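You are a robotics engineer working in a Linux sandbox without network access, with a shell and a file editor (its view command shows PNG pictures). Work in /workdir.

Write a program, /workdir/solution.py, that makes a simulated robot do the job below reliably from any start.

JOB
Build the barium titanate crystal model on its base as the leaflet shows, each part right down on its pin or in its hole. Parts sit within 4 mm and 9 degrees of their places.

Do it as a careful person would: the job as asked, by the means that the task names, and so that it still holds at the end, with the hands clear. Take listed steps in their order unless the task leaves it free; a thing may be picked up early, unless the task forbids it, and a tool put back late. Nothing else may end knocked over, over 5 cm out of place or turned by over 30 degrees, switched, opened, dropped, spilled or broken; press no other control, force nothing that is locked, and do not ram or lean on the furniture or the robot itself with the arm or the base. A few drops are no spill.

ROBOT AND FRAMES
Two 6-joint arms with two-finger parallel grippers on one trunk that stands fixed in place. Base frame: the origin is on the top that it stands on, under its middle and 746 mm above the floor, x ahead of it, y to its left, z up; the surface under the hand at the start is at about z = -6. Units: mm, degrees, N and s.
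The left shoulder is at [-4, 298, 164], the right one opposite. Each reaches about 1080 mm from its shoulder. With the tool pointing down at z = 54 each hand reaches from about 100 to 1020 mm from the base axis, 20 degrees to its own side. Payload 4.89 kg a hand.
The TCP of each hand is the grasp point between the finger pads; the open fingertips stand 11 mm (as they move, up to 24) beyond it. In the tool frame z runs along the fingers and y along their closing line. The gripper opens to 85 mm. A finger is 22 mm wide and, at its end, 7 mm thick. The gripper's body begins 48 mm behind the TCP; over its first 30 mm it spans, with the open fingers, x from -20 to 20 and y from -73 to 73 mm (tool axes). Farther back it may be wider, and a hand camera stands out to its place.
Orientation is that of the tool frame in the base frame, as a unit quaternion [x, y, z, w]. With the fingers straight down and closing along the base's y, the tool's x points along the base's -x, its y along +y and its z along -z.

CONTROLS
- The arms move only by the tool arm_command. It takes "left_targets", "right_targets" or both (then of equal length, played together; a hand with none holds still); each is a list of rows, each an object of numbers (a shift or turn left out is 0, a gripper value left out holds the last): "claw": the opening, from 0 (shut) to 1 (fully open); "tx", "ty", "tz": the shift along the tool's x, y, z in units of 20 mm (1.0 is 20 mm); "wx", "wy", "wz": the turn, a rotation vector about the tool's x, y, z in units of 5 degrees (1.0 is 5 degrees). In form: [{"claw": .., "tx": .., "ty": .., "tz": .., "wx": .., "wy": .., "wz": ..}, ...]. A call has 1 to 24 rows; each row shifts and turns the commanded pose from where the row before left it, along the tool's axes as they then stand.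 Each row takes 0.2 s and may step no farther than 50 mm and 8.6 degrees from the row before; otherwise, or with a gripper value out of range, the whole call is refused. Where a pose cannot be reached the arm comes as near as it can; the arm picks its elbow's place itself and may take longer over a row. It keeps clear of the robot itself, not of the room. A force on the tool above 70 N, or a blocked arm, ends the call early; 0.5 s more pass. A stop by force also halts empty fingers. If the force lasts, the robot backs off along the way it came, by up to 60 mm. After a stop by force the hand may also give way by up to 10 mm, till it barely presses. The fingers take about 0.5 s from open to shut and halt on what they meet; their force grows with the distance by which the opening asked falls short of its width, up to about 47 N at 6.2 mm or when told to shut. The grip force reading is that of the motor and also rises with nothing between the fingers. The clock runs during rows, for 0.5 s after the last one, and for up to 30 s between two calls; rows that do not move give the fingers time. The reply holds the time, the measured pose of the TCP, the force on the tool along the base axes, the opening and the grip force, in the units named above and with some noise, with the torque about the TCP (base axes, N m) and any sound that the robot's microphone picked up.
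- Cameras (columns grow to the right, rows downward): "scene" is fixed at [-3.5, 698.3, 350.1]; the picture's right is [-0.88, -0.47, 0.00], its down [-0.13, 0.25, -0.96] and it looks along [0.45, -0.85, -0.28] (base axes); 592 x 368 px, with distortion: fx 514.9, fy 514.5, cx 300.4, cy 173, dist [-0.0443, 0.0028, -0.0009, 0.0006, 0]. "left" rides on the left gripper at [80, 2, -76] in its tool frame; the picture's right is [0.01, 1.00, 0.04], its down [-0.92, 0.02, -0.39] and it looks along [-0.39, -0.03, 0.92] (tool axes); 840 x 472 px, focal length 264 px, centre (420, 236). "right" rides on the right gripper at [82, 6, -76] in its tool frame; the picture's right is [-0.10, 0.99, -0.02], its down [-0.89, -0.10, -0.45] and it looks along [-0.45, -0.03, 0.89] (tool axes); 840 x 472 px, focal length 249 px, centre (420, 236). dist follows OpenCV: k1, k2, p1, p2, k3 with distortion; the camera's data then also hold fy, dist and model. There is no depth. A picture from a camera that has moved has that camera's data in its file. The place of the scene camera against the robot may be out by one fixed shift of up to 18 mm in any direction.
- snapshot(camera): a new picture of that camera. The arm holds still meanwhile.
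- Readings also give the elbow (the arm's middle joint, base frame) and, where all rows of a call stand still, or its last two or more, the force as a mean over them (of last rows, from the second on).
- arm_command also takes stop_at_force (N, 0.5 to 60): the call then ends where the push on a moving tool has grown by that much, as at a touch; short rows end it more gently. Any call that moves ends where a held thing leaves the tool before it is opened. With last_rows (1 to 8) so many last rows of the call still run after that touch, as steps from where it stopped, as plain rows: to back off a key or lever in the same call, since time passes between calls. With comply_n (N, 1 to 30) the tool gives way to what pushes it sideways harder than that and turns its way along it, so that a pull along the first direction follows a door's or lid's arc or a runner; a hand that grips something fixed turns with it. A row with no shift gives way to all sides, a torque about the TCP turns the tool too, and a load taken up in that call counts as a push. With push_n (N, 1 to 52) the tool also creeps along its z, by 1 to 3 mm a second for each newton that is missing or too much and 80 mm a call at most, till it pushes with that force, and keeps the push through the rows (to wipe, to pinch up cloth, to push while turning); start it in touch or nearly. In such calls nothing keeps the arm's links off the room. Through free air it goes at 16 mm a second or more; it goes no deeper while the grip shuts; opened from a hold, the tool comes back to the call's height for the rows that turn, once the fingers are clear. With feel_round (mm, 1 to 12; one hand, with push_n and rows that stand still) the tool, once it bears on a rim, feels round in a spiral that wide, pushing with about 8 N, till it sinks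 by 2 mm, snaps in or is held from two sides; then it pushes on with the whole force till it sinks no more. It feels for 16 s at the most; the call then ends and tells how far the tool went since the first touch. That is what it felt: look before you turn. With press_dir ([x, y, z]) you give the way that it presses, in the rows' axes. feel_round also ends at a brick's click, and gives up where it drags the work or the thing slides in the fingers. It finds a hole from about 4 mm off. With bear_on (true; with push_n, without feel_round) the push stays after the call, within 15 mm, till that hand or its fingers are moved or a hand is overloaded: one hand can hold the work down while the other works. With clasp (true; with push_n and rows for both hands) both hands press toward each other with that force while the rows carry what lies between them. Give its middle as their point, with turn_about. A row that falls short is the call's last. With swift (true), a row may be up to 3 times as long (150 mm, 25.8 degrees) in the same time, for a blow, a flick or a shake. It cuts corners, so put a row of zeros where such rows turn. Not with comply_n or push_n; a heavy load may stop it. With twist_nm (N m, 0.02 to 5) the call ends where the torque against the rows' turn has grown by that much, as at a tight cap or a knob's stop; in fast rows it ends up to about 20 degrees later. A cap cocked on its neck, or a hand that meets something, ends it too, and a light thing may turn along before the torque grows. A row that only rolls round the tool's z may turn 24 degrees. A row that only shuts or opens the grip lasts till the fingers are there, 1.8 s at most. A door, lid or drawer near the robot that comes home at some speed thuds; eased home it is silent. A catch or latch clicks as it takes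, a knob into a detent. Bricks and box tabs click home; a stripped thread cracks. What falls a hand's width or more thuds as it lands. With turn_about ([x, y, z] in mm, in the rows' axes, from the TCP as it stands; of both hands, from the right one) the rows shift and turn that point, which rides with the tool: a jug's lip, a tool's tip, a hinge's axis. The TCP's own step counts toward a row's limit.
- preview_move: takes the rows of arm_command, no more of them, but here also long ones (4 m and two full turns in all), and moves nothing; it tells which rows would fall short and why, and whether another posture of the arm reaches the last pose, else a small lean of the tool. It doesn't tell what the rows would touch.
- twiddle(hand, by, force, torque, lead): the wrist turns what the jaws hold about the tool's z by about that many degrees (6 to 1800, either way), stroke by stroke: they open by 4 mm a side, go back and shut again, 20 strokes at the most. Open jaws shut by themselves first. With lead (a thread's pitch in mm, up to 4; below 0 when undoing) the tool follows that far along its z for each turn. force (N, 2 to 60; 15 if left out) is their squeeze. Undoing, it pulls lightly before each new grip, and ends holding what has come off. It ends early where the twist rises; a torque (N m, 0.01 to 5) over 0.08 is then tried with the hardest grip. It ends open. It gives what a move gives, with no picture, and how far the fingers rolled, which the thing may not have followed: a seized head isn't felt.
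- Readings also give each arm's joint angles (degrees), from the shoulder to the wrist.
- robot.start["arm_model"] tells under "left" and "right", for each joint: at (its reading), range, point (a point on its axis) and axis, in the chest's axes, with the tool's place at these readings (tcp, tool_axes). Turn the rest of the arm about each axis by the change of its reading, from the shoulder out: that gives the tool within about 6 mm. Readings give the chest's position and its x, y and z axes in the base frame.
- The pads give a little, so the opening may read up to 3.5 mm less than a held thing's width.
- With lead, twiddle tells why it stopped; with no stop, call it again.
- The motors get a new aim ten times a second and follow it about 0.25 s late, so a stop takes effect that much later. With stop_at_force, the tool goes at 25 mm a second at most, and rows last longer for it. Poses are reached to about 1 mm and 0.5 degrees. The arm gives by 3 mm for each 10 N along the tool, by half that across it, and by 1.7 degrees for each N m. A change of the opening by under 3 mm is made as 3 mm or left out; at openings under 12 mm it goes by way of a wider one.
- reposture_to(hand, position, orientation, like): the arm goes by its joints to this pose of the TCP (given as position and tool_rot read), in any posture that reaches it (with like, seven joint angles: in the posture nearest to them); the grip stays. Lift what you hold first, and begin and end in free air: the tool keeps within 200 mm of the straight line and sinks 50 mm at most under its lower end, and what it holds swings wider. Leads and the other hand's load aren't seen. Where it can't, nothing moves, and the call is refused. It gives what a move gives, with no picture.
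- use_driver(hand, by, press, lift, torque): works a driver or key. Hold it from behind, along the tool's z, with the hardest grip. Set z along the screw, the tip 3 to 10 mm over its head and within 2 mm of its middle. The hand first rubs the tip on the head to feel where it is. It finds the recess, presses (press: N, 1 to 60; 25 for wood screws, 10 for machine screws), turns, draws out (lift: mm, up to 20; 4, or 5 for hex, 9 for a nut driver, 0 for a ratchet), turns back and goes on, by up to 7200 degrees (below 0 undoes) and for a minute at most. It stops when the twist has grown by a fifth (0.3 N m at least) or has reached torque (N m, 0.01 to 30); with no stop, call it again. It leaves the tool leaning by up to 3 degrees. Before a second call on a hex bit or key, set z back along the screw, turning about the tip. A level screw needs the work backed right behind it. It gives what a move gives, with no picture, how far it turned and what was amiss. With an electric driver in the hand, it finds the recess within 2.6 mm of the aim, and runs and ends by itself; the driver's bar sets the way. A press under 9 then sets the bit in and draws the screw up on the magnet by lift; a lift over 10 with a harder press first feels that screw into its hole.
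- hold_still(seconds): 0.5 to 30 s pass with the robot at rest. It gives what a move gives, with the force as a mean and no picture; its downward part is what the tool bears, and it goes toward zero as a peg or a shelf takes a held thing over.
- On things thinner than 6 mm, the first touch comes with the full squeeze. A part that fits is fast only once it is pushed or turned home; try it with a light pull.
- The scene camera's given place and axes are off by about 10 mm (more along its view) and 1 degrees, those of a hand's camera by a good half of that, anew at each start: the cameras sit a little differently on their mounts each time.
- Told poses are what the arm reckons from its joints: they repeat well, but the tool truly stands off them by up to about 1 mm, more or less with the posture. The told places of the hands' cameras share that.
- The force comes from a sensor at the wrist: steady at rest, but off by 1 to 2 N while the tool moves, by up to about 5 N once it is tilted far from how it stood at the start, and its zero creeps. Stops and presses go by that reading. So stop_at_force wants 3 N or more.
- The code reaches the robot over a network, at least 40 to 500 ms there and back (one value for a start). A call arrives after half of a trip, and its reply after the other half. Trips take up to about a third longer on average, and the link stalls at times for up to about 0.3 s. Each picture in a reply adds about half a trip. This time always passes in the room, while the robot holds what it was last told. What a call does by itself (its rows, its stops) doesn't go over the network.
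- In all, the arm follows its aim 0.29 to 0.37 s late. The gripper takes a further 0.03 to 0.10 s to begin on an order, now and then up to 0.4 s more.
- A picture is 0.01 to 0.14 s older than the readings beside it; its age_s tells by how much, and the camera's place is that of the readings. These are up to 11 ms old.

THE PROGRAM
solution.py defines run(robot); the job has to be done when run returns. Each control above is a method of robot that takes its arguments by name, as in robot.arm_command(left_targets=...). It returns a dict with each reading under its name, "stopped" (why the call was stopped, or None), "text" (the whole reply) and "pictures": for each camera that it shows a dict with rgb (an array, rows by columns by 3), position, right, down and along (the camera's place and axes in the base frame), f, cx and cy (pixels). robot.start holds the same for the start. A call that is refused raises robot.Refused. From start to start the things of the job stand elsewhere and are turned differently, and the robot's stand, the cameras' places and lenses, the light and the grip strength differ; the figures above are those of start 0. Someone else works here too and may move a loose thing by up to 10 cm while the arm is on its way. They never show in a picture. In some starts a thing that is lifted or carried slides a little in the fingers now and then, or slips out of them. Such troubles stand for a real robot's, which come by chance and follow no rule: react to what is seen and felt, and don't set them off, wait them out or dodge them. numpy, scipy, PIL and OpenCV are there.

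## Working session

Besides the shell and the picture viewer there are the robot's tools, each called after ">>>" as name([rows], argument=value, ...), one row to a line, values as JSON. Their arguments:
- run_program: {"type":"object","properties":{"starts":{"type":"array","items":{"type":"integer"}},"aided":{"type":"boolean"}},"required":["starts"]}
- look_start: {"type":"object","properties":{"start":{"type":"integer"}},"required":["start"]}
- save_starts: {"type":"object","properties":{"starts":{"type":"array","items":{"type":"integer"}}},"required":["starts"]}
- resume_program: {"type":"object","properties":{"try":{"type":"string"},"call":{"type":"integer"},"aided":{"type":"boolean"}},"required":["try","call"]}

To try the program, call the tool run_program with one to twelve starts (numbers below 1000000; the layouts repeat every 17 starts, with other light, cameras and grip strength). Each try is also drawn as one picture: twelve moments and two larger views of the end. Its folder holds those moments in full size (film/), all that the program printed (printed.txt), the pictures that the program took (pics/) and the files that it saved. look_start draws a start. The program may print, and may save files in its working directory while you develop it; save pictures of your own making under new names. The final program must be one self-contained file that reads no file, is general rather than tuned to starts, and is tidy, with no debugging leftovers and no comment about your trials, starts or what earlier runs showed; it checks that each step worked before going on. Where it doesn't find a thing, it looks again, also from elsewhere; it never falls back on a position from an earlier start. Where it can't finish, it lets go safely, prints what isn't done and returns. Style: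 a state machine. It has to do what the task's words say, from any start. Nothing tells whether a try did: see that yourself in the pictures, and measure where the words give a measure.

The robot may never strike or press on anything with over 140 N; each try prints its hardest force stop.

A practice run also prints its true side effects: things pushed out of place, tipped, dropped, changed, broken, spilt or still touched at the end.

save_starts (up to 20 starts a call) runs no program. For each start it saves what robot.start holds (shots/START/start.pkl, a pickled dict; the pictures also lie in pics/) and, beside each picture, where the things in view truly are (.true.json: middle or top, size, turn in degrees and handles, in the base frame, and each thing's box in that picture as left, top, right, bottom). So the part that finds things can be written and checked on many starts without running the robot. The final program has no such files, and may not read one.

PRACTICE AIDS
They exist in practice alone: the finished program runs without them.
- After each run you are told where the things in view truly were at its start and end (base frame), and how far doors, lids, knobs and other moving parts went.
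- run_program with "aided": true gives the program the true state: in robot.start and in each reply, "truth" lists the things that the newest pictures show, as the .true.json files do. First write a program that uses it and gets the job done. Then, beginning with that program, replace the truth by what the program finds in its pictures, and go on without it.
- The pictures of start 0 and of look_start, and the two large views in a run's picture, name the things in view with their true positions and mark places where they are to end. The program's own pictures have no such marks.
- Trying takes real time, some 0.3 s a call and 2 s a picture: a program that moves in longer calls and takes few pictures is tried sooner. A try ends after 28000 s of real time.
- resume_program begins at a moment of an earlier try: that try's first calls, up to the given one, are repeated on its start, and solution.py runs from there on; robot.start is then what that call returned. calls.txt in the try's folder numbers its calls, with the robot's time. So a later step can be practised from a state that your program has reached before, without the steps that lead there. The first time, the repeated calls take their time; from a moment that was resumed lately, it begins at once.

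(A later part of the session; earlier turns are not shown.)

```bash
cd /workdir && cat dev/src/35_gripper.py dev/src/40_fit.py
```

```text
# ---------------------------------------------------------------- the robot's shape

MAX_WIDTH, TOOL_LENGTH = 85.0, 242.0
SHOULDER_HEIGHT, UPPER_ARM, FOREARM, WRIST_ASIDE = 164.2, 425.0, 392.0, 134.0
CAMERA_PLACE = np.array([80.0, 0.0, -76.0])


def fingertip(width):
    """How far the fingertips stand beyond the TCP; they swing on links as they close."""
    return np.sqrt(57.5 ** 2 - (width / 2 - 5.7) ** 2) - 33.0


@lru_cache(maxsize=None)
def gripper_shape(width):
    """Boxes (low and high corners) of the gripper's +y half, and spheres that cover its whole surface."""
    gap, tip = width / 2, fingertip(width)
    pieces = (((-11, gap, tip - 38), (11, gap + 7.5, tip), 3.7, 0),
              ((-8, gap + 7, tip - 40), (8, gap + 14, tip - 5), 4.5, 0),
              ((-19.5, gap + 1, tip - 56), (19.5, gap + 15, tip - 38), 7, 1),
              ((-14, gap + 10, tip - 62), (14, gap + 33, tip - 42), 8, 2),
              ((-20, 7, -60), (20, gap / 2 + 52, min(tip - 54, -44)), 12, 4),
              ((-20, 0, -100), (20, 73, -48), 14, 5),
              ((-38, 0, -200), (38, 40, -75), 16, 4),
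              ((38, 0, -118), (108, 26, -60), 14, 6))
    points, radii = [], []
    for low, high, spacing, radius in pieces:
        ticks = [np.linspace(a, b, int(np.ceil((b - a) / spacing)) + 1) for a, b in zip(low, high)]
        grid = np.stack(np.meshgrid(*ticks), -1).reshape(-1, 3)
        grid = grid[((grid == high) | ((grid == low) & (grid != 0))).any(1)]
        points += [grid, grid * [1, -1, 1]]
        radii.append(np.full(2 * len(grid), float(radius)))
    boxes = np.array([piece[:2] for piece in pieces], float)
    boxes[boxes[:, 0, 1] == 0, 0, 1] = -10
    return boxes, np.concatenate(points), np.concatenate(radii)


class Gripper(Solid):
    """A gripper with its camera; its origin is the TCP."""
    middle, radius = np.array([20.0, 0.0, -80.0]), 145.0

    def __init__(self, origin, axes, width):
        super().__init__(origin, axes)
        self.width = float(np.clip(width, 0, MAX_WIDTH))
        self.boxes, self.points, self.radii = gripper_shape(round(2 * self.width) / 2)

    @property
    def wrist(self):
        return self.origin - TOOL_LENGTH * self.axis

    def opened(self, width):
        return Gripper(self.origin, self.axes, width)

    def own_distance(self, local):
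        folded = np.stack([local[..., 0], abs(local[..., 1]), local[..., 2]], -1)
        return np.minimum.reduce([box_distance(folded - (low + high) / 2, (high - low) / 2) for low, high in self.boxes])

    def cloud(self):
        return self.at(self.points), self.radii


class Link:
    """A link of an arm, as a capsule."""

    def __init__(self, start, end, radius):
        self.start, self.end, self.radius = start, end, radius

    def bounds(self):
        return (self.start + self.end) / 2, norm(self.end - self.start) / 2 + self.radius

    def distance(self, points):
        span = self.end - self.start
        share = np.clip((points - self.start) @ span / (span @ span), 0, 1)
        return norm(points - self.start - share[..., None] * span) - self.radius

    def cloud(self):
        points = np.linspace(self.start, self.end, int(norm(self.end - self.start) / 20) + 2)
        return points, np.full(len(points), self.radius + 6.0)


def clearance(bodies, solids, enough=40.0):
    """The least gap between some bodies and some solids, counted up to enough."""
    clouds = [body.cloud() for body in bodies]
    points, radii = (np.concatenate(values) for values in zip(*clouds))
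    least = enough
    for solid in solids:
        centre, radius = solid.bounds()
        near = norm(points - centre) < radius + radii + max(least, 0)
        if near.any():
            least = min(least, (solid.distance(points[near]) - radii[near]).min())
    return least


# ---------------------------------------------------------------- fitting things to pictures

Fit = namedtuple("Fit", "thing support count")


def measure_outlines(thing, view, solids, reach, sharp):
    """The visible outline points of a thing with their normals, the offsets of the edges found, and weights."""
    found = []
    for line in thing.outlines(view.eye):
        seen = view.sees(line.points, [thing, *solids])
        if seen.any():
            pixels, normals = view.normals(*(values[seen] for values in line[:3]))
            shade = None if sharp and line.shade is not brightness else line.shade
            found.append((line.points[seen], normals, *view.edges(pixels, normals, reach, shade)))
    return [np.concatenate(values) for values in zip(*found)]


def fit(thing, views, solids, doubt, pivot=None, axes=np.eye(3), reaches=(6, 3, 2), motion=np.zeros(6)):
    """Move a thing until its outlines lie on the edges in the views.

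    doubt: how far it may be off, in mm along the given axes and in degrees about them at the pivot.
    The support is the share of its visible outline that was found."""
    pivot = thing.origin if pivot is None else pivot
    stiffness = 1 / np.maximum(doubt, 1e-3) ** 2
    fitted = thing.moved(axes @ motion[:3], turn(axes @ motion[3:]), pivot)
    for reach in reaches:
        rows = []
        for view in views:
            found = measure_outlines(fitted, view, solids, reach, sharp=reach < 3)
            if found:
                points, normals, offsets, weights = found
                pixels = view.project(points)
                by_shift = np.stack([((view.project(points + 0.01 * axis) - pixels) * normals).sum(1) / 0.01
                                     for axis in axes.T], 1)
                by_turn = np.radians(np.cross((points - pivot) @ axes - motion[:3], by_shift))
                rows.append(np.c_[by_shift, by_turn, offsets, weights])
        if not rows:
            return Fit(thing, 0.0, 0)
        rows = np.concatenate(rows)
        slopes, offsets, weights, step = rows[:, :6], rows[:, 6], rows[:, 7], np.zeros(6)
        for width in reach * np.array([1, 0.6, 0.4, 0.25, 0.2, 0.2]):
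            trust = weights / (1 + ((offsets - slopes @ step) / width) ** 2)
            step = np.linalg.solve((slopes.T * trust) @ slopes + np.diag(stiffness),
                                   (slopes.T * trust) @ offsets - stiffness * motion)
        motion = motion + step
        fitted = thing.moved(axes @ motion[:3], turn(axes @ motion[3:]), pivot)
    return Fit(fitted, np.mean((abs(offsets - slopes @ step) < 0.9) & (weights > 0.05)), len(offsets))


def seek(thing, views, solids, doubt, pivot=None, axes=np.eye(3)):
    """Like fit, but first tries many poses within the doubt, so that thin outlines take the right edges."""
    pivot = thing.origin if pivot is None else pivot
    visible = []
    for view in views:
        line = joined(thing.outlines(view.eye))
        seen = view.sees(line.points, [thing, *solids])
        visible.append((view, line.points[seen] - pivot, view.normals(*(values[seen] for values in line[:3]))[1]))
    random, best, spread = np.random.default_rng(0), np.zeros((1, 6)), np.array(doubt, float)
    for _ in range(4):
        motions = np.r_[best, best[random.integers(len(best), size=250)] + spread * random.normal(size=(250, 6))]
        shifts, rotations = motions[:, :3] @ axes.T, turn(motions[:, 3:] @ axes.T)
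        scores = sum(view.edginess(view.project(pivot + shifts[:, None] + arms @ rotations.transpose(0, 2, 1)),
                                   normals).clip(0).sum(1) for view, arms, normals in visible)
        scores = scores - 0.5 * ((motions / np.maximum(doubt, 1e-3)) ** 2).sum(1)
        best, spread = motions[np.argsort(-scores)[:6]], spread / 2
    return fit(thing, views, solids, doubt, pivot, axes, (3, 2, 2), best[0])


def match_flat(views, centre, extent, step, yaws, shade, templates):
    """The best place for one of some flat templates near a centre: score, place, yaw and the template's index."""
    along, aside = (np.arange(-half, half + step / 2, step) for half in np.broadcast_to(extent, 2))
    best = (-np.inf,)
    for yaw in yaws:
        grid = centre + along[:, None, None] * heading(yaw) + aside[:, None] * heading(yaw + 90)
        total, count = 0, 0
        for view in views:
            pixels = view.project(grid)
            seen = view.inside(pixels, 0)
            total, count = total + shade(view.sample(pixels)) * seen, count + seen
        image = (total / np.maximum(count, 1)).astype(np.float32)
        for index, template in enumerate(templates):
            scores = cv2.matchTemplate(image, template.astype(np.float32), cv2.TM_CCOEFF_NORMED)
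            i, j = np.unravel_index(scores.argmax(), scores.shape)
            if scores[i, j] > best[0]:
                best = (scores[i, j], grid[i + template.shape[0] // 2, j + template.shape[1] // 2], yaw, index)
    return best


def flat_grid(half, step):
    """Distances from the middle along both axes for the cells of a template."""
    ticks = [abs(np.arange(-int(h / step), int(h / step) + 1)) * step for h in half]
    return np.stack(np.meshgrid(*ticks, indexing="ij"), -1)


def find_base(views, centre, extent, scales):
    """The base, roughly, by its white plate, dark square and sockets."""
    step, templates = 2.5, []
    for scale in scales:
        cells = flat_grid((HALF_BASE, HALF_BASE), step / scale)
        out, along = cells.max(-1), cells.min(-1)
        white = (out < HALF_PLATE) & (abs(out - HALF_CELL) > 2) & (np.hypot(out - HALF_CELL, along) > 9)
        templates.append(cv2.GaussianBlur(white.astype(np.float32), (0, 0), 0.8))
    score, place, yaw, index = match_flat(views, centre, extent, step, np.arange(-45, 45, 3.0),
                                          whiteness, templates)
    return Base(place, turn([0, 0, yaw]), scales[index]), score


def fit_base(base, view, solids, doubt=(5, 5, 2, 0, 0, 2)):
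    """The base as one view shows it, searching ever more widely round its supposed pose."""
    for reaches in ((5, 3, 2), (14, 8, 4, 3, 2)):
        found = fit(base, [view], solids, doubt, reaches=reaches)
        if found.support > 0.75:
            return found
    rough, _ = find_base([view], base.origin, 220, base.scale * np.array([0.93, 1.0, 1.07]))
    spin = wrap(bearing(rough.axes[:, 0]) - bearing(base.axes[:, 0]), 90)
    again = fit(base.moved(rough.origin - base.origin, turn(spin * UP)), [view], solids, doubt, reaches=reaches)
    return max(found, again, key=lambda each: each.support)


def calibrate(base, views):
    """Solve for a camera's mount together with the base's pose and scale. Gives the base as a Fit."""
    mount, found = views[0].mount, []
    for view in views:
        rough = fit_base(base, view, [], doubt=(20, 20, 20, 1, 1, 5))
        if rough.support > 0.6:
            points, normals, offsets, weights = measure_outlines(rough.thing, view, [], 2, sharp=True)
            found.append((view, rough.thing.local(points), normals, weights,
                          view.project(points) + offsets[:, None] * normals))
    if len(found) < 4:
        return Fit(base, 0.0, len(found))

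    def posed(x):
        mount.set(x[5:])
        return Base(x[:3], turn([0, 0, x[3]]), x[4] / 100)

    def misfit(x):
        trial = posed(x)
        return np.concatenate([((view.project(trial.at(local)) - pixels) * normals).sum(1) * weights
                               for view, local, normals, weights, pixels in found])

    x = np.r_[base.origin, bearing(base.axes[:, 0]), 100 * base.scale, mount.error]
    for width in (5.0, 0.3):
        x = least_squares(misfit, x, loss="soft_l1", f_scale=width).x
    return Fit(posed(x), np.mean(abs(misfit(x)) < 0.7), len(found))


def plate_gains(base, views):
    """Colour gains that make the base's white plate neutral."""
    spots = base.at([[x, y, 0] for x in (-76, -35, 25, 76) for y in (-76, -35, 25, 76)])
    rgb = np.concatenate([view.sample(view.project(spots), view.raw)[view.sees(spots, [])] for view in views])
    rgb = rgb[rgb.max(1) <= max(245, np.percentile(rgb.max(1), 20))]
    return np.median(rgb.mean(1, keepdims=True) / np.maximum(rgb, 1), 0).astype(np.float32)
```

```bash
cd /workdir && cat dev/src/50_find.py dev/src/60_arm.py
```

```text
# ---------------------------------------------------------------- finding loose parts

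COLOUR_LEVELS = {greenness: (0.26, 0.19), redness: (0.45, 0.35), blueness: (0.2, 0.12)}


def patch_depths(view, shade, level):
    """For each pixel, how deep it lies in a patch of a colour; highlights and bores are filled in."""
    other = cv2.GaussianBlur(shade(view.rgb), (0, 0), 1.0) < level
    _, labels, stats, _ = cv2.connectedComponentsWithStats(other.astype(np.uint8), connectivity=4)
    patches = ~other | (stats[labels, cv2.CC_STAT_AREA] < 250)
    depths = cv2.distanceTransform(np.pad(patches, 1).astype(np.uint8), cv2.DIST_L2, 0)[1:-1, 1:-1]
    return cv2.GaussianBlur(depths, (0, 0), 1.0)


def ball_guesses(views, shade, radius, heights):
    """Places where patches of a colour in several views agree with a ball's size, the best first."""
    guesses = []
    for level in COLOUR_LEVELS[shade]:
        depths = [patch_depths(view, shade, level) for view in views]
        for view, own in zip(views, depths):
            for row, column in summits(own, 9, 3.5)[:60]:
                ray = np.r_[[column, row] - view.middle, view.focal] @ view.axes
                places = view.eye + ray * ((heights - view.eye[2]) / min(ray[2], -1))[:, None]
                total, count = 0.0, 0
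                for other, depth in zip(views, depths):
                    pixels = other.project(places)
                    size = other.sample(pixels, depth) * ((places - other.eye) @ other.axes[2]) / other.focal
                    seen = other.inside(pixels, 8)
                    total, count = total + seen * np.maximum(1 - abs(size / radius - 0.95), 0), count + seen
                scores = total / np.maximum(count, 2)
                guesses.append((scores.max(), places[scores.argmax()]))
    return [place for score, place in sorted(guesses, key=lambda guess: -guess[0]) if score > 0.45]


def coloured(ball, views, solids):
    """The share of a ball's visible face that shows its colour, and in how many views it can be seen."""
    centre, radius, shade = ball.level(ball.kind.ball[0]), ball.kind.ball[1] * ball.scale, ball.kind.shade
    shares = []
    for view in views:
        toward = unit(view.eye - centre)
        face = circle(centre + 0.72 * radius * toward, toward, 0.72 * radius, 16).points
        seen = view.sees(face, solids)
        if seen.sum() > 7:
            shares.append(np.mean(shade(view.colours(face[seen])) > COLOUR_LEVELS[shade][1]))
    return np.mean(shares or [0]), len(shares)


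def find_balls(views, kind, centre, extent, base, solids):
    """Plain spheres of a kind's size and colour near a centre that are none of the known solids."""
    radius, scale, table = kind.ball[1], base.scale, base.table
    sphere = replace(kind, length=2 * radius, ball=(radius, radius), shafts=(), drilled=False)
    tried = [part.level(part.kind.ball[0]) for part in solids if isinstance(part, Part) and part.kind.ball]
    balls = []
    for guess in ball_guesses(views, kind.shade, radius * scale, table + np.arange(radius - 4, 125, 2.0)):
        fresh = all(norm(guess - place) > 0.5 * radius for place in tried)
        if fresh and abs(guess - centre)[:2].max() < extent and clearance_of(guess, [*solids, *balls]) > 4:
            tried.append(guess)
            found = fit(Part(sphere, guess - UP * radius * scale, np.eye(3), scale), views, [*solids, *balls],
                        [10, 10, 10, 0, 0, 0], reaches=(8, 5, 3, 2))
            share, count = coloured(found.thing, views, [*solids, *balls])
            if found.support > 0.45 and share > 0.55 and count > 1:
                if clearance_of(found.thing.centre, [*solids, *balls]) > 0.6 * radius:
                    balls.append(found.thing)
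    return balls


def clearance_of(point, solids):
    return min([solid.distance(point) for solid in solids], default=np.inf)


def shaft_scores(kind, views, origins, axes, scale):
    """From 0 to 1: how well a part's wooden shaft and steel ends show, for many origins and axes at once."""
    scores = 1.0
    for heights, radius, material in kind.marks:
        points = origins[..., None, :] + scale * np.array(heights)[:, None] * axes[..., None, :]
        total, count = 0.0, 0
        for view in views:
            aside = (radius + 3.5) * scale * unit(np.cross(axes[..., None, :], view.eye - points))
            pixels = view.project(points)
            beside = [material(view.colours(points + offset)) for offset in (aside, -aside)]
            seen = view.inside(pixels)
            alone = 1 - (0.35 if material is steeliness else 0.1) * (beside[0] + beside[1])
            total, count = total + (seen * material(view.sample(pixels)) * alone).mean(-1), count + seen.mean(-1)
        scores = scores * total / np.maximum(count, 2)
    return scores ** (1 / len(kind.marks))


def with_shaft(ball, kind, views, table, solids):
    """The part of a kind whose shaft best fits on a ball, as a Fit."""
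    scale, height = ball.scale, kind.ball[0] * ball.scale
    steepest = np.degrees(np.arcsin(np.clip((ball.centre[2] - table + 3) / height, 0, 1)))
    axes = np.concatenate([directions(np.arange(0, 360, 2 / max(np.cos(np.radians(rise)), 0.004)), rise)
                           for rise in np.arange(steepest, -16, -2.0)])
    scores = shaft_scores(kind, views, ball.centre - height * axes, axes, scale) + 0.3 * (axes[:, 2] > 0.9999)
    best = Fit(None, 0.0, 0)
    for _ in range(4):
        axis = axes[scores.argmax()]
        if scores.max() < 0.4:
            break
        found = seek(Part(kind, ball.centre - height * axis, upright(axis), scale), views, solids,
                     [0.5, 0.5, 0.5, 2.5, 2.5, 0], ball.centre, upright(axis))
        bare = Part(replace(kind, ball=None), found.thing.origin, found.thing.axes, scale)
        _, support, count = fit(bare, views, [ball, *solids], np.zeros(6), reaches=(2,))
        if support > best.support and count > 30:
            best = Fit(found.thing, support, count)
        scores[axes @ axis > 0.99] = 0
    return best


def with_bore(ball, kind, views, solids):
    """The drilled ball whose bore best fits the dark spots on a ball, and how dark they are, from 0 to 1."""
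    radius = kind.ball[1] * ball.scale
    axes = np.concatenate([directions(np.arange(0, 360, 5 / max(np.cos(np.radians(rise)), 0.01)), rise)
                           for rise in np.arange(90, -1, -5.0)])
    total, weight = np.zeros(len(axes)), np.full(len(axes), 0.15)
    for view in views:
        ends = axes * np.sign(axes @ (view.eye - ball.centre))[:, None]
        facing = (ends * unit(view.eye - ball.centre - radius * ends)).sum(1)
        facing = np.maximum(facing - 0.25, 0) * view.sees(ball.centre + radius * ends, solids)
        first, second = across(ends)
        around = np.stack([0.88 * ends + 0.47 * aside for aside in (first, second, -first, -second)])
        outer = np.sort(view.colours(ball.centre + radius * around).max(-1), 0)[1]
        inner = view.colours(ball.centre + 0.86 * radius * ends).max(-1)
        total, weight = total + facing * (1 - inner / (outer + 1)), weight + facing
    axis = axes[(total / weight).argmax()]
    return Part(kind, ball.centre - kind.length / 2 * ball.scale * axis, upright(axis), ball.scale), (total / weight).max()


def standing_rods(views, centre, extent, scale):
    """Guesses at corner rods that stand near a centre, the likeliest first."""
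    ticks = np.arange(-extent, extent, 2.0)
    feet = centre + ticks[:, None, None] * heading(0) + ticks[None, :, None] * heading(90)
    scores = cv2.GaussianBlur(shaft_scores(ROD, views, feet, UP, scale), (0, 0), 0.6)
    return [Part(ROD, feet[i, j], np.eye(3), scale) for i, j in summits(scores, 9, 0.45)[:24]]


def find_frame(views, centre, extent, scale, solids):
    """The frame, lying about level near a centre, as a Fit."""
    step = 2.0
    cells = flat_grid((76, 76), step / scale)
    steel = Frame(np.zeros(3), np.eye(3), 1.0).distance(np.dstack([cells, np.full(cells.shape[:2], 2.0)])) < 0
    template = cv2.GaussianBlur(steel.astype(np.float32), (0, 0), 0.8)
    template -= cv2.GaussianBlur(template, (0, 0), 3.0)
    _, place, yaw, _ = match_flat(views, centre, extent, step, np.arange(-45, 45, 2.5),
                                  whiteness, [template])
    return seek(Frame(place - UP * FRAME.length * scale, turn(yaw * UP), scale), views, solids, [2, 2, 2, 1, 1, 1.5])


def part_of_ball(ball, views, table, solids):
    """The part to which a ball belongs, if its bore or shaft can be made out."""
    aloft = ball.centre[2] > table + 50
    for kind in (STALK, CENTRE, GREEN, RED) if aloft else (GREEN, RED, STALK, CENTRE):
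        if kind.shade is ball.kind.shade and kind.drilled:
            part, darkness = with_bore(ball, kind, views, solids)
            if darkness > 0.35:
                return fit(part, views, solids, [1, 1, 1, 5, 5, 5], part.centre, reaches=(3, 2)).thing
        elif kind.shade is ball.kind.shade:
            found = with_shaft(ball, kind, views, table, solids)
            note("shaft", kind.name, ball.centre, found.support, found.count)
            if found.support > (0.3 if aloft else 0.42):
                return found.thing
    return None


def find_parts(views, centre, extent, base, solids):
    """The parts near a centre that are not among the known solids."""
    scale, table, balls, parts = base.scale, base.table, [], []
    on_tray = np.r_[centre[:2], table + TRAY_HEIGHT * scale]

    def lacking(kind):
        known = [solid for solid in [*solids, *parts] if isinstance(solid, Part) and solid.kind is kind]
        return len(known) < sum(seat.kind is kind for seat in SEATS)

    for kind in (GREEN, RED, CENTRE):
        balls += find_balls(views, kind, on_tray, extent, base, [*solids, *balls])
    for ball in balls:
        part = part_of_ball(ball, views, table, [*solids, *(other for other in balls if other is not ball)])
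        if part is not None and lacking(part.kind):
            parts.append(part)
    if lacking(FRAME):
        found = find_frame(views, on_tray + 17 * scale * UP, extent + 60, scale, [*solids, *parts])
        note("frame", found.support, found.count)
        if found.support > 0.6:
            parts.append(found.thing)
    for guess in standing_rods(views, on_tray, extent, scale) if lacking(ROD) else ():
        if lacking(ROD) and clearance_of(guess.centre, [*solids, *parts]) > 5:
            found = seek(guess, views, [*solids, *parts], [2, 2, 2, 0.7, 0.7, 0], guess.centre)
            note("rod", found.thing.origin, found.support, found.count)
            if found.support > 0.48 and found.count > 150:
                parts.append(found.thing)
    return parts


# ---------------------------------------------------------------- finding what stands around

def find_tray(views, centre, extent, scale, solids):
    """The board of a tray near a centre, as a Fit."""
    step = 4.0
    template = (flat_grid(Tray.HALF + 16, step / scale) < Tray.HALF).all(-1)
    _, place, yaw, _ = match_flat(views, centre, extent, step, np.arange(-90, 90, 3.0), woodiness, [template])
    return fit(Tray(place, turn(yaw * UP), scale), views, solids, [10, 10, 0, 0, 0, 3], reaches=(8, 4, 2.5, 2))


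def furnish(board, views, parts):
    """Which of the two trays a board is and which way round it lies, by where steel holders show on it."""
    def steel(tray):
        rims = np.concatenate([circle(tray.at([x, y, height + 0.3]), UP, 7.0, 8).points
                               for x, y, radius, height in tray.posts if radius > 5])
        shares = np.concatenate([steeliness(view.colours(rims[view.sees(rims, parts)])) for view in views])
        return shares.sum() / (len(shares) + 8)

    return max((kind(board.origin, turn(spin * UP) @ board.axes, board.scale)
                for kind in (BallTray, RodTray) for spin in (0, 180)), key=steel)


def find_room(views, base):
    """Boxes for the table, the leaflet with all that is behind it, and whatever lies beyond the mat's sides."""
    ground, step = np.r_[base.origin[:2], base.table], 4.0
    room = [Box(ground - 50 * UP, np.eye(3), [2000, 2000, 50])]
    template = np.pad(np.ones((9, 95)), ((8, 0), (5, 5)))
    score, foot, yaw, _ = match_flat(views, ground + 200 * heading(0), (130, 340), step, np.arange(-24, 25, 2.0),
                                     whiteness, [template])
    if score > 0.5:
        lengths = np.arange(-300, 301, 4.0)
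        line = foot + 12 * heading(yaw) + lengths[:, None] * heading(yaw + 90)
        paper = np.mean([whiteness(view.colours(line)) for view in views], 0)
        ends = lengths[np.flatnonzero(paper > 0.65 * np.median(paper[abs(lengths) < 150]))[[0, -1]]]
        sheet, half = turn(yaw * UP) @ turn([0, -63, 0]), np.ptp(ends) * np.array([0.37, 0.52, 0.05])
        note("leaflet", score, foot, yaw, ends)
        room.append(Box(foot + sheet @ [half[0], ends.mean(), -half[2]], sheet, half))
        room.append(Box(foot + 390 * heading(yaw), turn(yaw * UP), [200, 2000, 345]))
    for side, view in zip((90, -90), views):
        ranges, edges = np.arange(400, 800, 2.0), []
        for yaw in np.arange(side - 12, side + 13):
            pixels = view.project(ground + ranges[:, None, None] * heading(yaw)
                                  + np.arange(-150, 100, 5)[:, None] * heading(yaw - side))
            rgb = view.sample(pixels)
            mat = np.where(view.inside(pixels), (rgb[..., 1] - rgb[..., 0]) / (rgb[..., 1] + 12), 0.1)
            fall = -gaussian_filter1d(mat.clip(0, 0.2).mean(1), 2, order=1)
            edges.append((fall.max(), ranges[fall.argmax()], yaw))
        fall, distance, yaw = max(edges)
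        note("wall", fall, distance, yaw)
        if fall > 0.01:
            room.append(Box(ground + (distance + 200) * heading(yaw), turn(yaw * UP), [200, 2000, 350]))
    return room


# ---------------------------------------------------------------- one arm

class Setback(Exception):
    """A step has gone wrong; the text says how."""


class Hand:
    """One arm: its readings, the pose last commanded, the part that it holds, and the shape of its links."""

    def __init__(self, robot, side):
        self.robot, self.side = robot, side
        self.sign = 1 if side == "left" else -1
        self.foot = np.array([60.0, 420.0 * self.sign, 0.0])
        self.mount = Mount()
        self.hold = None
        self.read(robot.start)
        self.aim = self.gripper

    def read(self, reply):
        axes = Rotation.from_quat(reply[self.side + "_tool_rot"]).as_matrix()
        self.gripper = Gripper(reply[self.side + "_position"], axes, reply[self.side + "_grip_width"])
        self.force = np.array(reply[self.side + "_wrist_force"])

    def take(self, part):
        """Note that a part now sits so in the fingers."""
        self.hold = (part, self.gripper)

    def load(self, pose=None):
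        """The held part, with the gripper as it stands or at another pose."""
        return self.hold[0].carried(self.hold[1], pose or self.gripper)

    def radius(self, pose):
        return norm((pose.wrist - self.foot)[:2])

    def facing(self, pose):
        aside = np.arcsin(min(WRIST_ASIDE / self.radius(pose), 1))
        return bearing(pose.wrist - self.foot) + self.sign * np.degrees(aside)

    def twist(self, pose):
        return wrap(tool_yaw(swing(pose.axis, -UP) @ pose.axes) - self.facing(pose))

    def links(self, pose):
        """The arm's links from its column outward, or None where the pose is out of easy reach."""
        ahead, left = heading(self.facing(pose)), heading(self.facing(pose) + 90)
        inward, shoulder = -self.sign * left, self.foot + SHOULDER_HEIGHT * UP
        onward = unit(np.cross(pose.axis, left))
        knuckle = pose.wrist - 100 * onward
        out, up = (knuckle - shoulder) @ ahead, (knuckle - shoulder)[2]
        span = np.hypot(out, up)
        if self.radius(pose) < 165 or not 150 < span < 800:
            return None
        rise = np.arctan2(up, out) + np.arccos((UPPER_ARM ** 2 + span ** 2 - FOREARM ** 2) / (2 * UPPER_ARM * span))
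        elbow = shoulder + UPPER_ARM * (np.cos(rise) * ahead + np.sin(rise) * UP)
        return [Link(self.foot + 130 * UP, shoulder, 60),
                Link(shoulder + 38 * inward, shoulder + 158 * inward, 60),
                Link(shoulder + 138 * inward, elbow + 138 * inward, 50),
                Link(elbow + 138 * inward, elbow + 7 * inward, 58),
                Link(elbow + 7 * inward, knuckle - 127 * inward, 38),
                Link(knuckle - 147 * inward, knuckle, 40),
                Link(knuckle - 20 * onward, pose.wrist, 40),
                Link(pose.wrist - 20 * pose.axis, pose.wrist + 40 * pose.axis, 40)]

    def tool(self, pose):
        """The gripper at a pose, with what it holds."""
        return [pose.opened(self.gripper.width), self.load(pose)] if self.hold else [pose]

    def bodies(self, pose):
        return [*self.tool(pose), *(self.links(pose) or [])]

    def reaches(self, pose):
        links = self.links(pose)
        if links is None or abs(self.twist(pose)) > 160:
            return False
        return clearance(self.tool(pose), [Link(self.foot, links[0].end, 75), *links[1:5]], 13) > 12

    def between(self, start, goal, share):
        """A pose on the way from one to another that neither winds the wrist too far nor brings it too near."""
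        def blend(value):
            return (1 - share) * value(start) + share * value(goal)

        yaw = blend(lambda pose: self.facing(pose) + self.twist(pose))
        axes = swing(-UP, blend(lambda pose: pose.axis)) @ tool_axes(yaw)
        pose = Gripper(blend(lambda pose: pose.origin), axes, goal.width)
        lack = min(self.radius(start), self.radius(goal), 280) - self.radius(pose)
        return pose.moved(max(lack, 0) * heading(bearing(pose.wrist - self.foot)))

    def leg(self, start, goal, step=None):
        """Poses for the rows from one pose to another, easing in and out."""
        step = step or (30.0 if self.hold else 45.0)
        count = max(int(norm(goal.origin - start.origin) / step), 1)
        while True:
            speeds = np.minimum((np.minimum(np.arange(count), np.arange(count)[::-1]) + 0.7) / 2.4, 1)
            poses = [self.between(start, goal, share) for share in np.cumsum(speeds) / speeds.sum()]
            haste = max(max(norm(b.origin - a.origin) / step, norm(rotvec_of(a.axes.T @ b.axes)) / 8.2) / speed
                        for a, b, speed in zip([start, *poses], poses, speeds))
            if haste <= 1:
                return poses
            count = max(count + 1, int(haste * speeds.sum()))

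    def follow(self, poses, **options):
        """Play poses as rows. False if the tool was stopped on the way."""
        for first in range(0, len(poses), 24):
            chunk, rows = poses[first:first + 24], []
            for last, pose in zip([self.aim, *chunk], chunk):
                steps = np.r_[(pose.origin - last.origin) @ last.axes / 20, rotvec_of(last.axes.T @ pose.axes) / 5]
                rows.append(dict(zip(("tx", "ty", "tz", "wx", "wy", "wz"), steps.tolist())))
                if pose.width != last.width:
                    rows[-1]["claw"] = pose.width / MAX_WIDTH
            reply = self.robot.arm_command(**{self.side + "_targets": rows}, **options)
            self.read(reply)
            self.aim = chunk[-1]
            note(self.side, len(rows), "t", reply["t"], self.aim.origin, "err", self.gripper.origin - self.aim.origin, rotvec_of(self.gripper.axes @ self.aim.axes.T), "F", self.force, "w", self.gripper.width, reply["stopped"], extras(reply))
            short = reply["stopped"] is not None or norm(self.gripper.origin - self.aim.origin) > 5
            self.track(1.0 if short else 0.3)
            if short:
                return False
        return True

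    def track(self, gain):
        """Draw the reckoned aim toward the readings, since the rows' small errors add up."""
        rotation = turn(gain * rotvec_of(self.gripper.axes @ self.aim.axes.T))
        self.aim = self.aim.moved(gain * (self.gripper.origin - self.aim.origin), rotation)

    def go(self, goal, step=None, **options):
        return self.follow(self.leg(self.aim, goal, step), **options)

    def rise(self, height, step=12.0):
        return self.go(self.aim.moved(height * UP), step)

    def open_to(self, width):
        self.follow([self.aim.opened(width)] * 2)
```

```bash
cd /workdir && cat dev/src/70_rig.py dev/src/80_grasp.py
```

```text
# ---------------------------------------------------------------- both arms in the scene

class Scene:
    """What is known of the workplace."""

    def __init__(self):
        self.base = None
        self.room, self.trays, self.unseen, self.loose, self.placed = [], [], [], [], {}

    def things(self, *apart):
        """The kit's pieces, apart from some."""
        things = [self.base, *self.trays, *self.loose, *self.placed.values()]
        return [thing for thing in things if thing is not None and thing not in apart]

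    def obstacles(self, *apart):
        return [*self.things(*apart), *self.room, *self.unseen]

    def seated(self, seat):
        """A part as it is to sit in a seat."""
        pose = self.base.at(seat.place), self.base.axes, self.base.scale
        return Frame(*pose) if seat.kind is FRAME else Part(seat.kind, *pose)

    def move_base(self, base):
        self.placed = {seat: part.carried(self.base, base) for seat, part in self.placed.items()}
        self.base = base


def camera_pose(eye, target, yaw, width):
    """A gripper with its camera at the eye, leaning no more than is needed to have the target well in view."""
    x, y, z = tool_axes(yaw).T @ unit(target - eye)
    pitch = np.degrees(np.arctan2(x, np.hypot(y, z))) + 7
    roll = -np.degrees(np.arctan2(y, z))
    axes = tool_axes(yaw) @ turn([roll - np.clip(roll, -30, 30), 0, 0]) @ turn([0, pitch - np.clip(pitch, -12, 0), 0])
    return Gripper(eye - axes @ CAMERA_PLACE, axes, width)


class Rig:
    """Moves the two arms about without touching the scene or each other, and takes pictures."""
    MARGIN, ARM_MARGIN = 16.0, 25.0

    def __init__(self, robot, scene):
        self.robot, self.scene = robot, scene
        self.hands = [Hand(robot, "left"), Hand(robot, "right")]

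    def other(self, hand):
        return self.hands[hand is self.hands[0]]

    def nearest(self, point):
        return self.hands[int(point[1] < self.scene.base.origin[1])]

    def picture(self, hand):
        picture = self.robot.snapshot(camera=hand.side)["pictures"][hand.side]
        return View(picture, hand.mount, [each.gripper for each in self.hands])

    def fits(self, hand, pose, obstacles, margin):
        """Whether the tool keeps a margin at a pose and the arm's links are free."""
        links = hand.links(pose)
        return (links is not None and clearance(hand.tool(pose), obstacles, margin + 1) > margin
                and clearance(links, obstacles, 1) > 0)

    def route(self, hand, goal):
        """Poses that lead up, across as low as is safe, and down to a goal; None if there is no way."""
        obstacles, start = self.scene.obstacles(), hand.aim
        top = max(start.origin[2], goal.origin[2])
        for height in (None, *(top + np.array([0, 25, 50, 80, 110, 150, 200, 270]))):
            ends = [pose if height is None else pose.moved((height - pose.origin[2]) * UP) for pose in (start, goal)]
            wide = max(start.width, goal.width)
            if not all(self.fits(hand, pose.opened(wide), obstacles, self.MARGIN) for pose in ends):
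                continue
            legs = [hand.leg(a, b) if norm(a.wrist - b.wrist) + norm(a.axes - b.axes).sum() > 0.01 else []
                    for a, b in zip([start, *ends], [*ends, goal])]
            if (all(self.fits(hand, pose.opened(wide), obstacles, self.MARGIN) for pose in legs[1])
                    and all(self.fits(hand, pose, obstacles, 1.5) for pose in legs[2])):
                return [*legs[0], *legs[1], *legs[2]] or [goal]
        return None

    def apart(self, hand, poses, bodies):
        return all(clearance(hand.bodies(pose), bodies) > self.ARM_MARGIN for pose in poses)

    def make_way(self, hand, poses):
        """Take the other arm out of the way of some poses of a hand. False if that can't be done."""
        other = self.other(hand)
        if self.apart(hand, poses, other.bodies(other.aim)):
            return True
        places = [other.foot + reach * heading(other.sign * angle) + height * UP for reach in (340, 430, 530)
                  for angle in (-40, -25, -10, 5, 25) for height in (220, 330, 460)]
        for place in sorted(places, key=lambda place: norm(place - other.aim.origin)):
            rest = Gripper(place, tool_axes(0), other.aim.width)
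            if self.apart(hand, poses[::-1], other.bodies(rest)):
                route = self.route(other, rest)
                if route and self.apart(other, route[2:], hand.bodies(hand.aim)):
                    self.drive(other, route)
                    return True
        return False

    def drive(self, hand, route):
        if not hand.follow(route):
            raise Setback(f"the {hand.side} arm was stopped on its way")

    def try_move(self, hand, goal, then=()):
        """Go to a goal if there is a way, with the other arm also clear of the poses that are to follow."""
        route = self.route(hand, goal) if hand.reaches(goal) else None
        if route is None or not self.make_way(hand, [*route[2:], goal, *then]):
            return False
        self.drive(hand, route)
        return True

    def move(self, hand, goal, then=()):
        if not self.try_move(hand, goal, then):
            raise Setback(f"the {hand.side} arm finds no free way")

    def effort(self, hand, pose):
        """About how many rows it takes to get to a pose."""
        return max(norm(pose.origin - hand.aim.origin) / 45, abs(hand.twist(pose) - hand.twist(hand.aim)) / 8)

    def look_around(self, centre, spin=0.0):
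        """Views of a place from four sides."""
        hand, views = self.nearest(centre), []
        for side in spin + hand.sign * np.array([-50, -130, 130, 50]):
            options = []
            for out, height, shift, yaw in product((150, 90, 30), (250, 300), (0, -25, 25), range(-90, 91, 45)):
                pose = camera_pose(centre + out * heading(side + shift) + height * UP, centre, yaw, MAX_WIDTH)
                lean = angle_between(pose.axis, -UP)
                options.append((self.effort(hand, pose) + (height - 2 * out + abs(shift) + lean) / 4, pose))
            for _, pose in sorted(options, key=lambda option: option[0]):
                if self.fits(hand, pose, self.scene.obstacles(), self.MARGIN) and self.try_move(hand, pose):
                    views.append(self.picture(hand))
                    break
        return views

    def watch(self, hand, part, shunned=()):
        """A view of a part from the other hand's camera, across the line of sight of this hand's own."""
        other, scene = self.other(hand), self.scene
        screens, bodies = [*scene.things(part), part, hand.gripper], hand.bodies(hand.aim)
        target = (2 * part.centre + scene.base.origin) / 3
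        sights = [unit(eye - part.origin) for eye in (hand.gripper.at(CAMERA_PLACE), *shunned)]

        def shown(eye):
            points = joined(part.outlines(eye)).points
            return unhidden(eye, points, screens).mean()

        def cost(eye):
            sine = min(norm(np.cross(sight, unit(eye - part.origin))) for sight in sights)
            return norm(eye - part.centre) / max(sine, 0.01) / max(shown(eye), 0.01) ** 0.5

        eye = other.aim.at(CAMERA_PLACE)
        ideal = camera_pose(eye, target, other.facing(other.aim) + other.twist(other.aim), 0)
        options = [(cost(eye) - 120, other.aim)] if angle_between(ideal.axis, other.aim.axis) < 16 else []
        for angle, out, height in product(range(-100, 101, 25), (190, 250), (150, 200, 250)):
            eye = np.r_[part.centre[:2], scene.base.origin[2] + height] + out * heading(other.sign * 100 + angle)
            base_cost = cost(eye)
            for yaw in (-45, 0, 45):
                pose = camera_pose(eye, target, yaw, 0.0 + 20)
                options.append((base_cost + 3 * self.effort(other, pose) + angle_between(pose.axis, -UP), pose))
        strokes = [hand.aim.moved(height * UP) for height in (-40, 0, 50)]
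        for _, pose in sorted(options, key=lambda option: option[0]):
            if pose is other.aim:
                return self.picture(other)
            if (self.fits(other, pose, scene.obstacles(), self.MARGIN + 4) and other.reaches(pose)
                    and self.apart(hand, strokes, other.bodies(pose))):
                route = self.route(other, pose)
                if route and self.apart(other, route[2:], bodies):
                    self.drive(other, route)
                    return self.picture(other)
        raise Setback("there is no place to watch from")


# ---------------------------------------------------------------- planning grasps

Grasp = namedtuple("Grasp", "hand part pose")
HOVER, LET_GO, LEAST_GAP, GOOD_GAP = 55.0, 16.0, 2.0, 8.0


def crowding(gap):
    """The cost of a narrow gap, in rows of travel."""
    return 1.5 * max(GOOD_GAP - gap, 0) ** 2


def grasp_poses(part):
    """Open grippers round a part, each with the cost of its awkwardness."""
    kind, width = part.kind, part.kind.grip_width * part.scale
    if kind is FRAME:
        holds = [(part.centre + HALF_CELL * part.scale * out, bearing(out) + side)
                 for out, _ in part.sides() for side in (90, -90)]
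    else:
        holds = [(part.level(kind.grip_height), yaw) for yaw in range(-180, 180, 15)]
    for (point, yaw), pitch in product(holds, (0, 15, -15, 30, -30, 45)):
        axes = tool_axes(yaw, pitch)
        for gap, lift in product((8.0, 4.5), (0.0, 3.0, 6.0) if kind.drilled else (0.0,)):
            origin = point - (fingertip(width) - kind.bite) * axes[:, 2] + lift * UP
            yield abs(pitch) + 4 * (8 - gap) + 30 * lift / kind.bite, Gripper(origin, axes, width + 2 * gap)


def cheapest(options, extra_cost):
    """Options in the order of their whole cost, working out the extra part only as needed."""
    queue = [(cost, False, index) for index, (cost, _) in enumerate(options)]
    heapq.heapify(queue)
    while queue:
        cost, whole, index = heapq.heappop(queue)
        if whole:
            yield options[index][1]
        elif (extra := extra_cost(options[index][1])) is not None:
            heapq.heappush(queue, (cost + extra, True, index))


def stroke_cost(hand, pose, shut_width, obstacles):
    """The cost of crowding where fingers come down, shut or open, and go up again; None if they would touch."""
    poses = [pose, pose.opened(shut_width)]
    if clearance(poses, obstacles, LEAST_GAP) < LEAST_GAP or not hand.reaches(pose):
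        return None
    raised = [each.moved(height * UP) for each in poses for height in (6, 30)]
    links = clearance(hand.links(pose), obstacles, GOOD_GAP)
    return crowding(clearance(raised, obstacles, GOOD_GAP)) + crowding(links + 3) if links > 0 else None


def grasps(rig, parts):
    """Ways to take one of some parts, the best first."""
    options = []
    for part in parts:
        for awkwardness, pose in grasp_poses(part):
            for hand in rig.hands:
                turning = abs(wrap(tool_yaw(pose.axes))) / 12
                far = 0 if hand is rig.nearest(part.centre) else 45
                options.append((awkwardness + turning + far, Grasp(hand, part, pose)))

    def extra_cost(grasp):
        hand, part, pose = grasp
        if hand.links(pose) is None or clearance(hand.bodies(pose), [part], LEAST_GAP) < LEAST_GAP:
            return None
        return stroke_cost(hand, pose, part.kind.grip_width * part.scale, rig.scene.obstacles(part))

    return cheapest(options, extra_cost)


def seating_pose(hand, goal, spin=0.0):
    """The gripper's pose that brings the held part upright to a goal, turned about the vertical by about spin."""
    part = hand.load()
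    rotation = turn(spin * UP) @ swing(part.axis, UP)
    if part.kind is FRAME:
        rotation = turn(wrap(bearing(goal.axes[:, 0]) - bearing(rotation @ part.axes[:, 0]), 90) * UP) @ rotation
    return hand.gripper.moved(goal.origin - part.origin, rotation, part.origin).opened(0)


def seatings(rig, hand, goal):
    """The gripper's poses that bring the held part to a goal, the best first."""
    poses = [seating_pose(hand, goal, spin) for spin in range(0, 360, 90 if goal.kind is FRAME else 15)]
    options = [(abs(hand.twist(pose) - hand.twist(hand.aim)) / 30 + abs(tool_yaw(pose.axes)) / 10, pose)
               for pose in poses]
    width = hand.gripper.width
    return cheapest(options, lambda pose: stroke_cost(hand, pose.opened(width + LET_GO), width, rig.scene.obstacles()))
```

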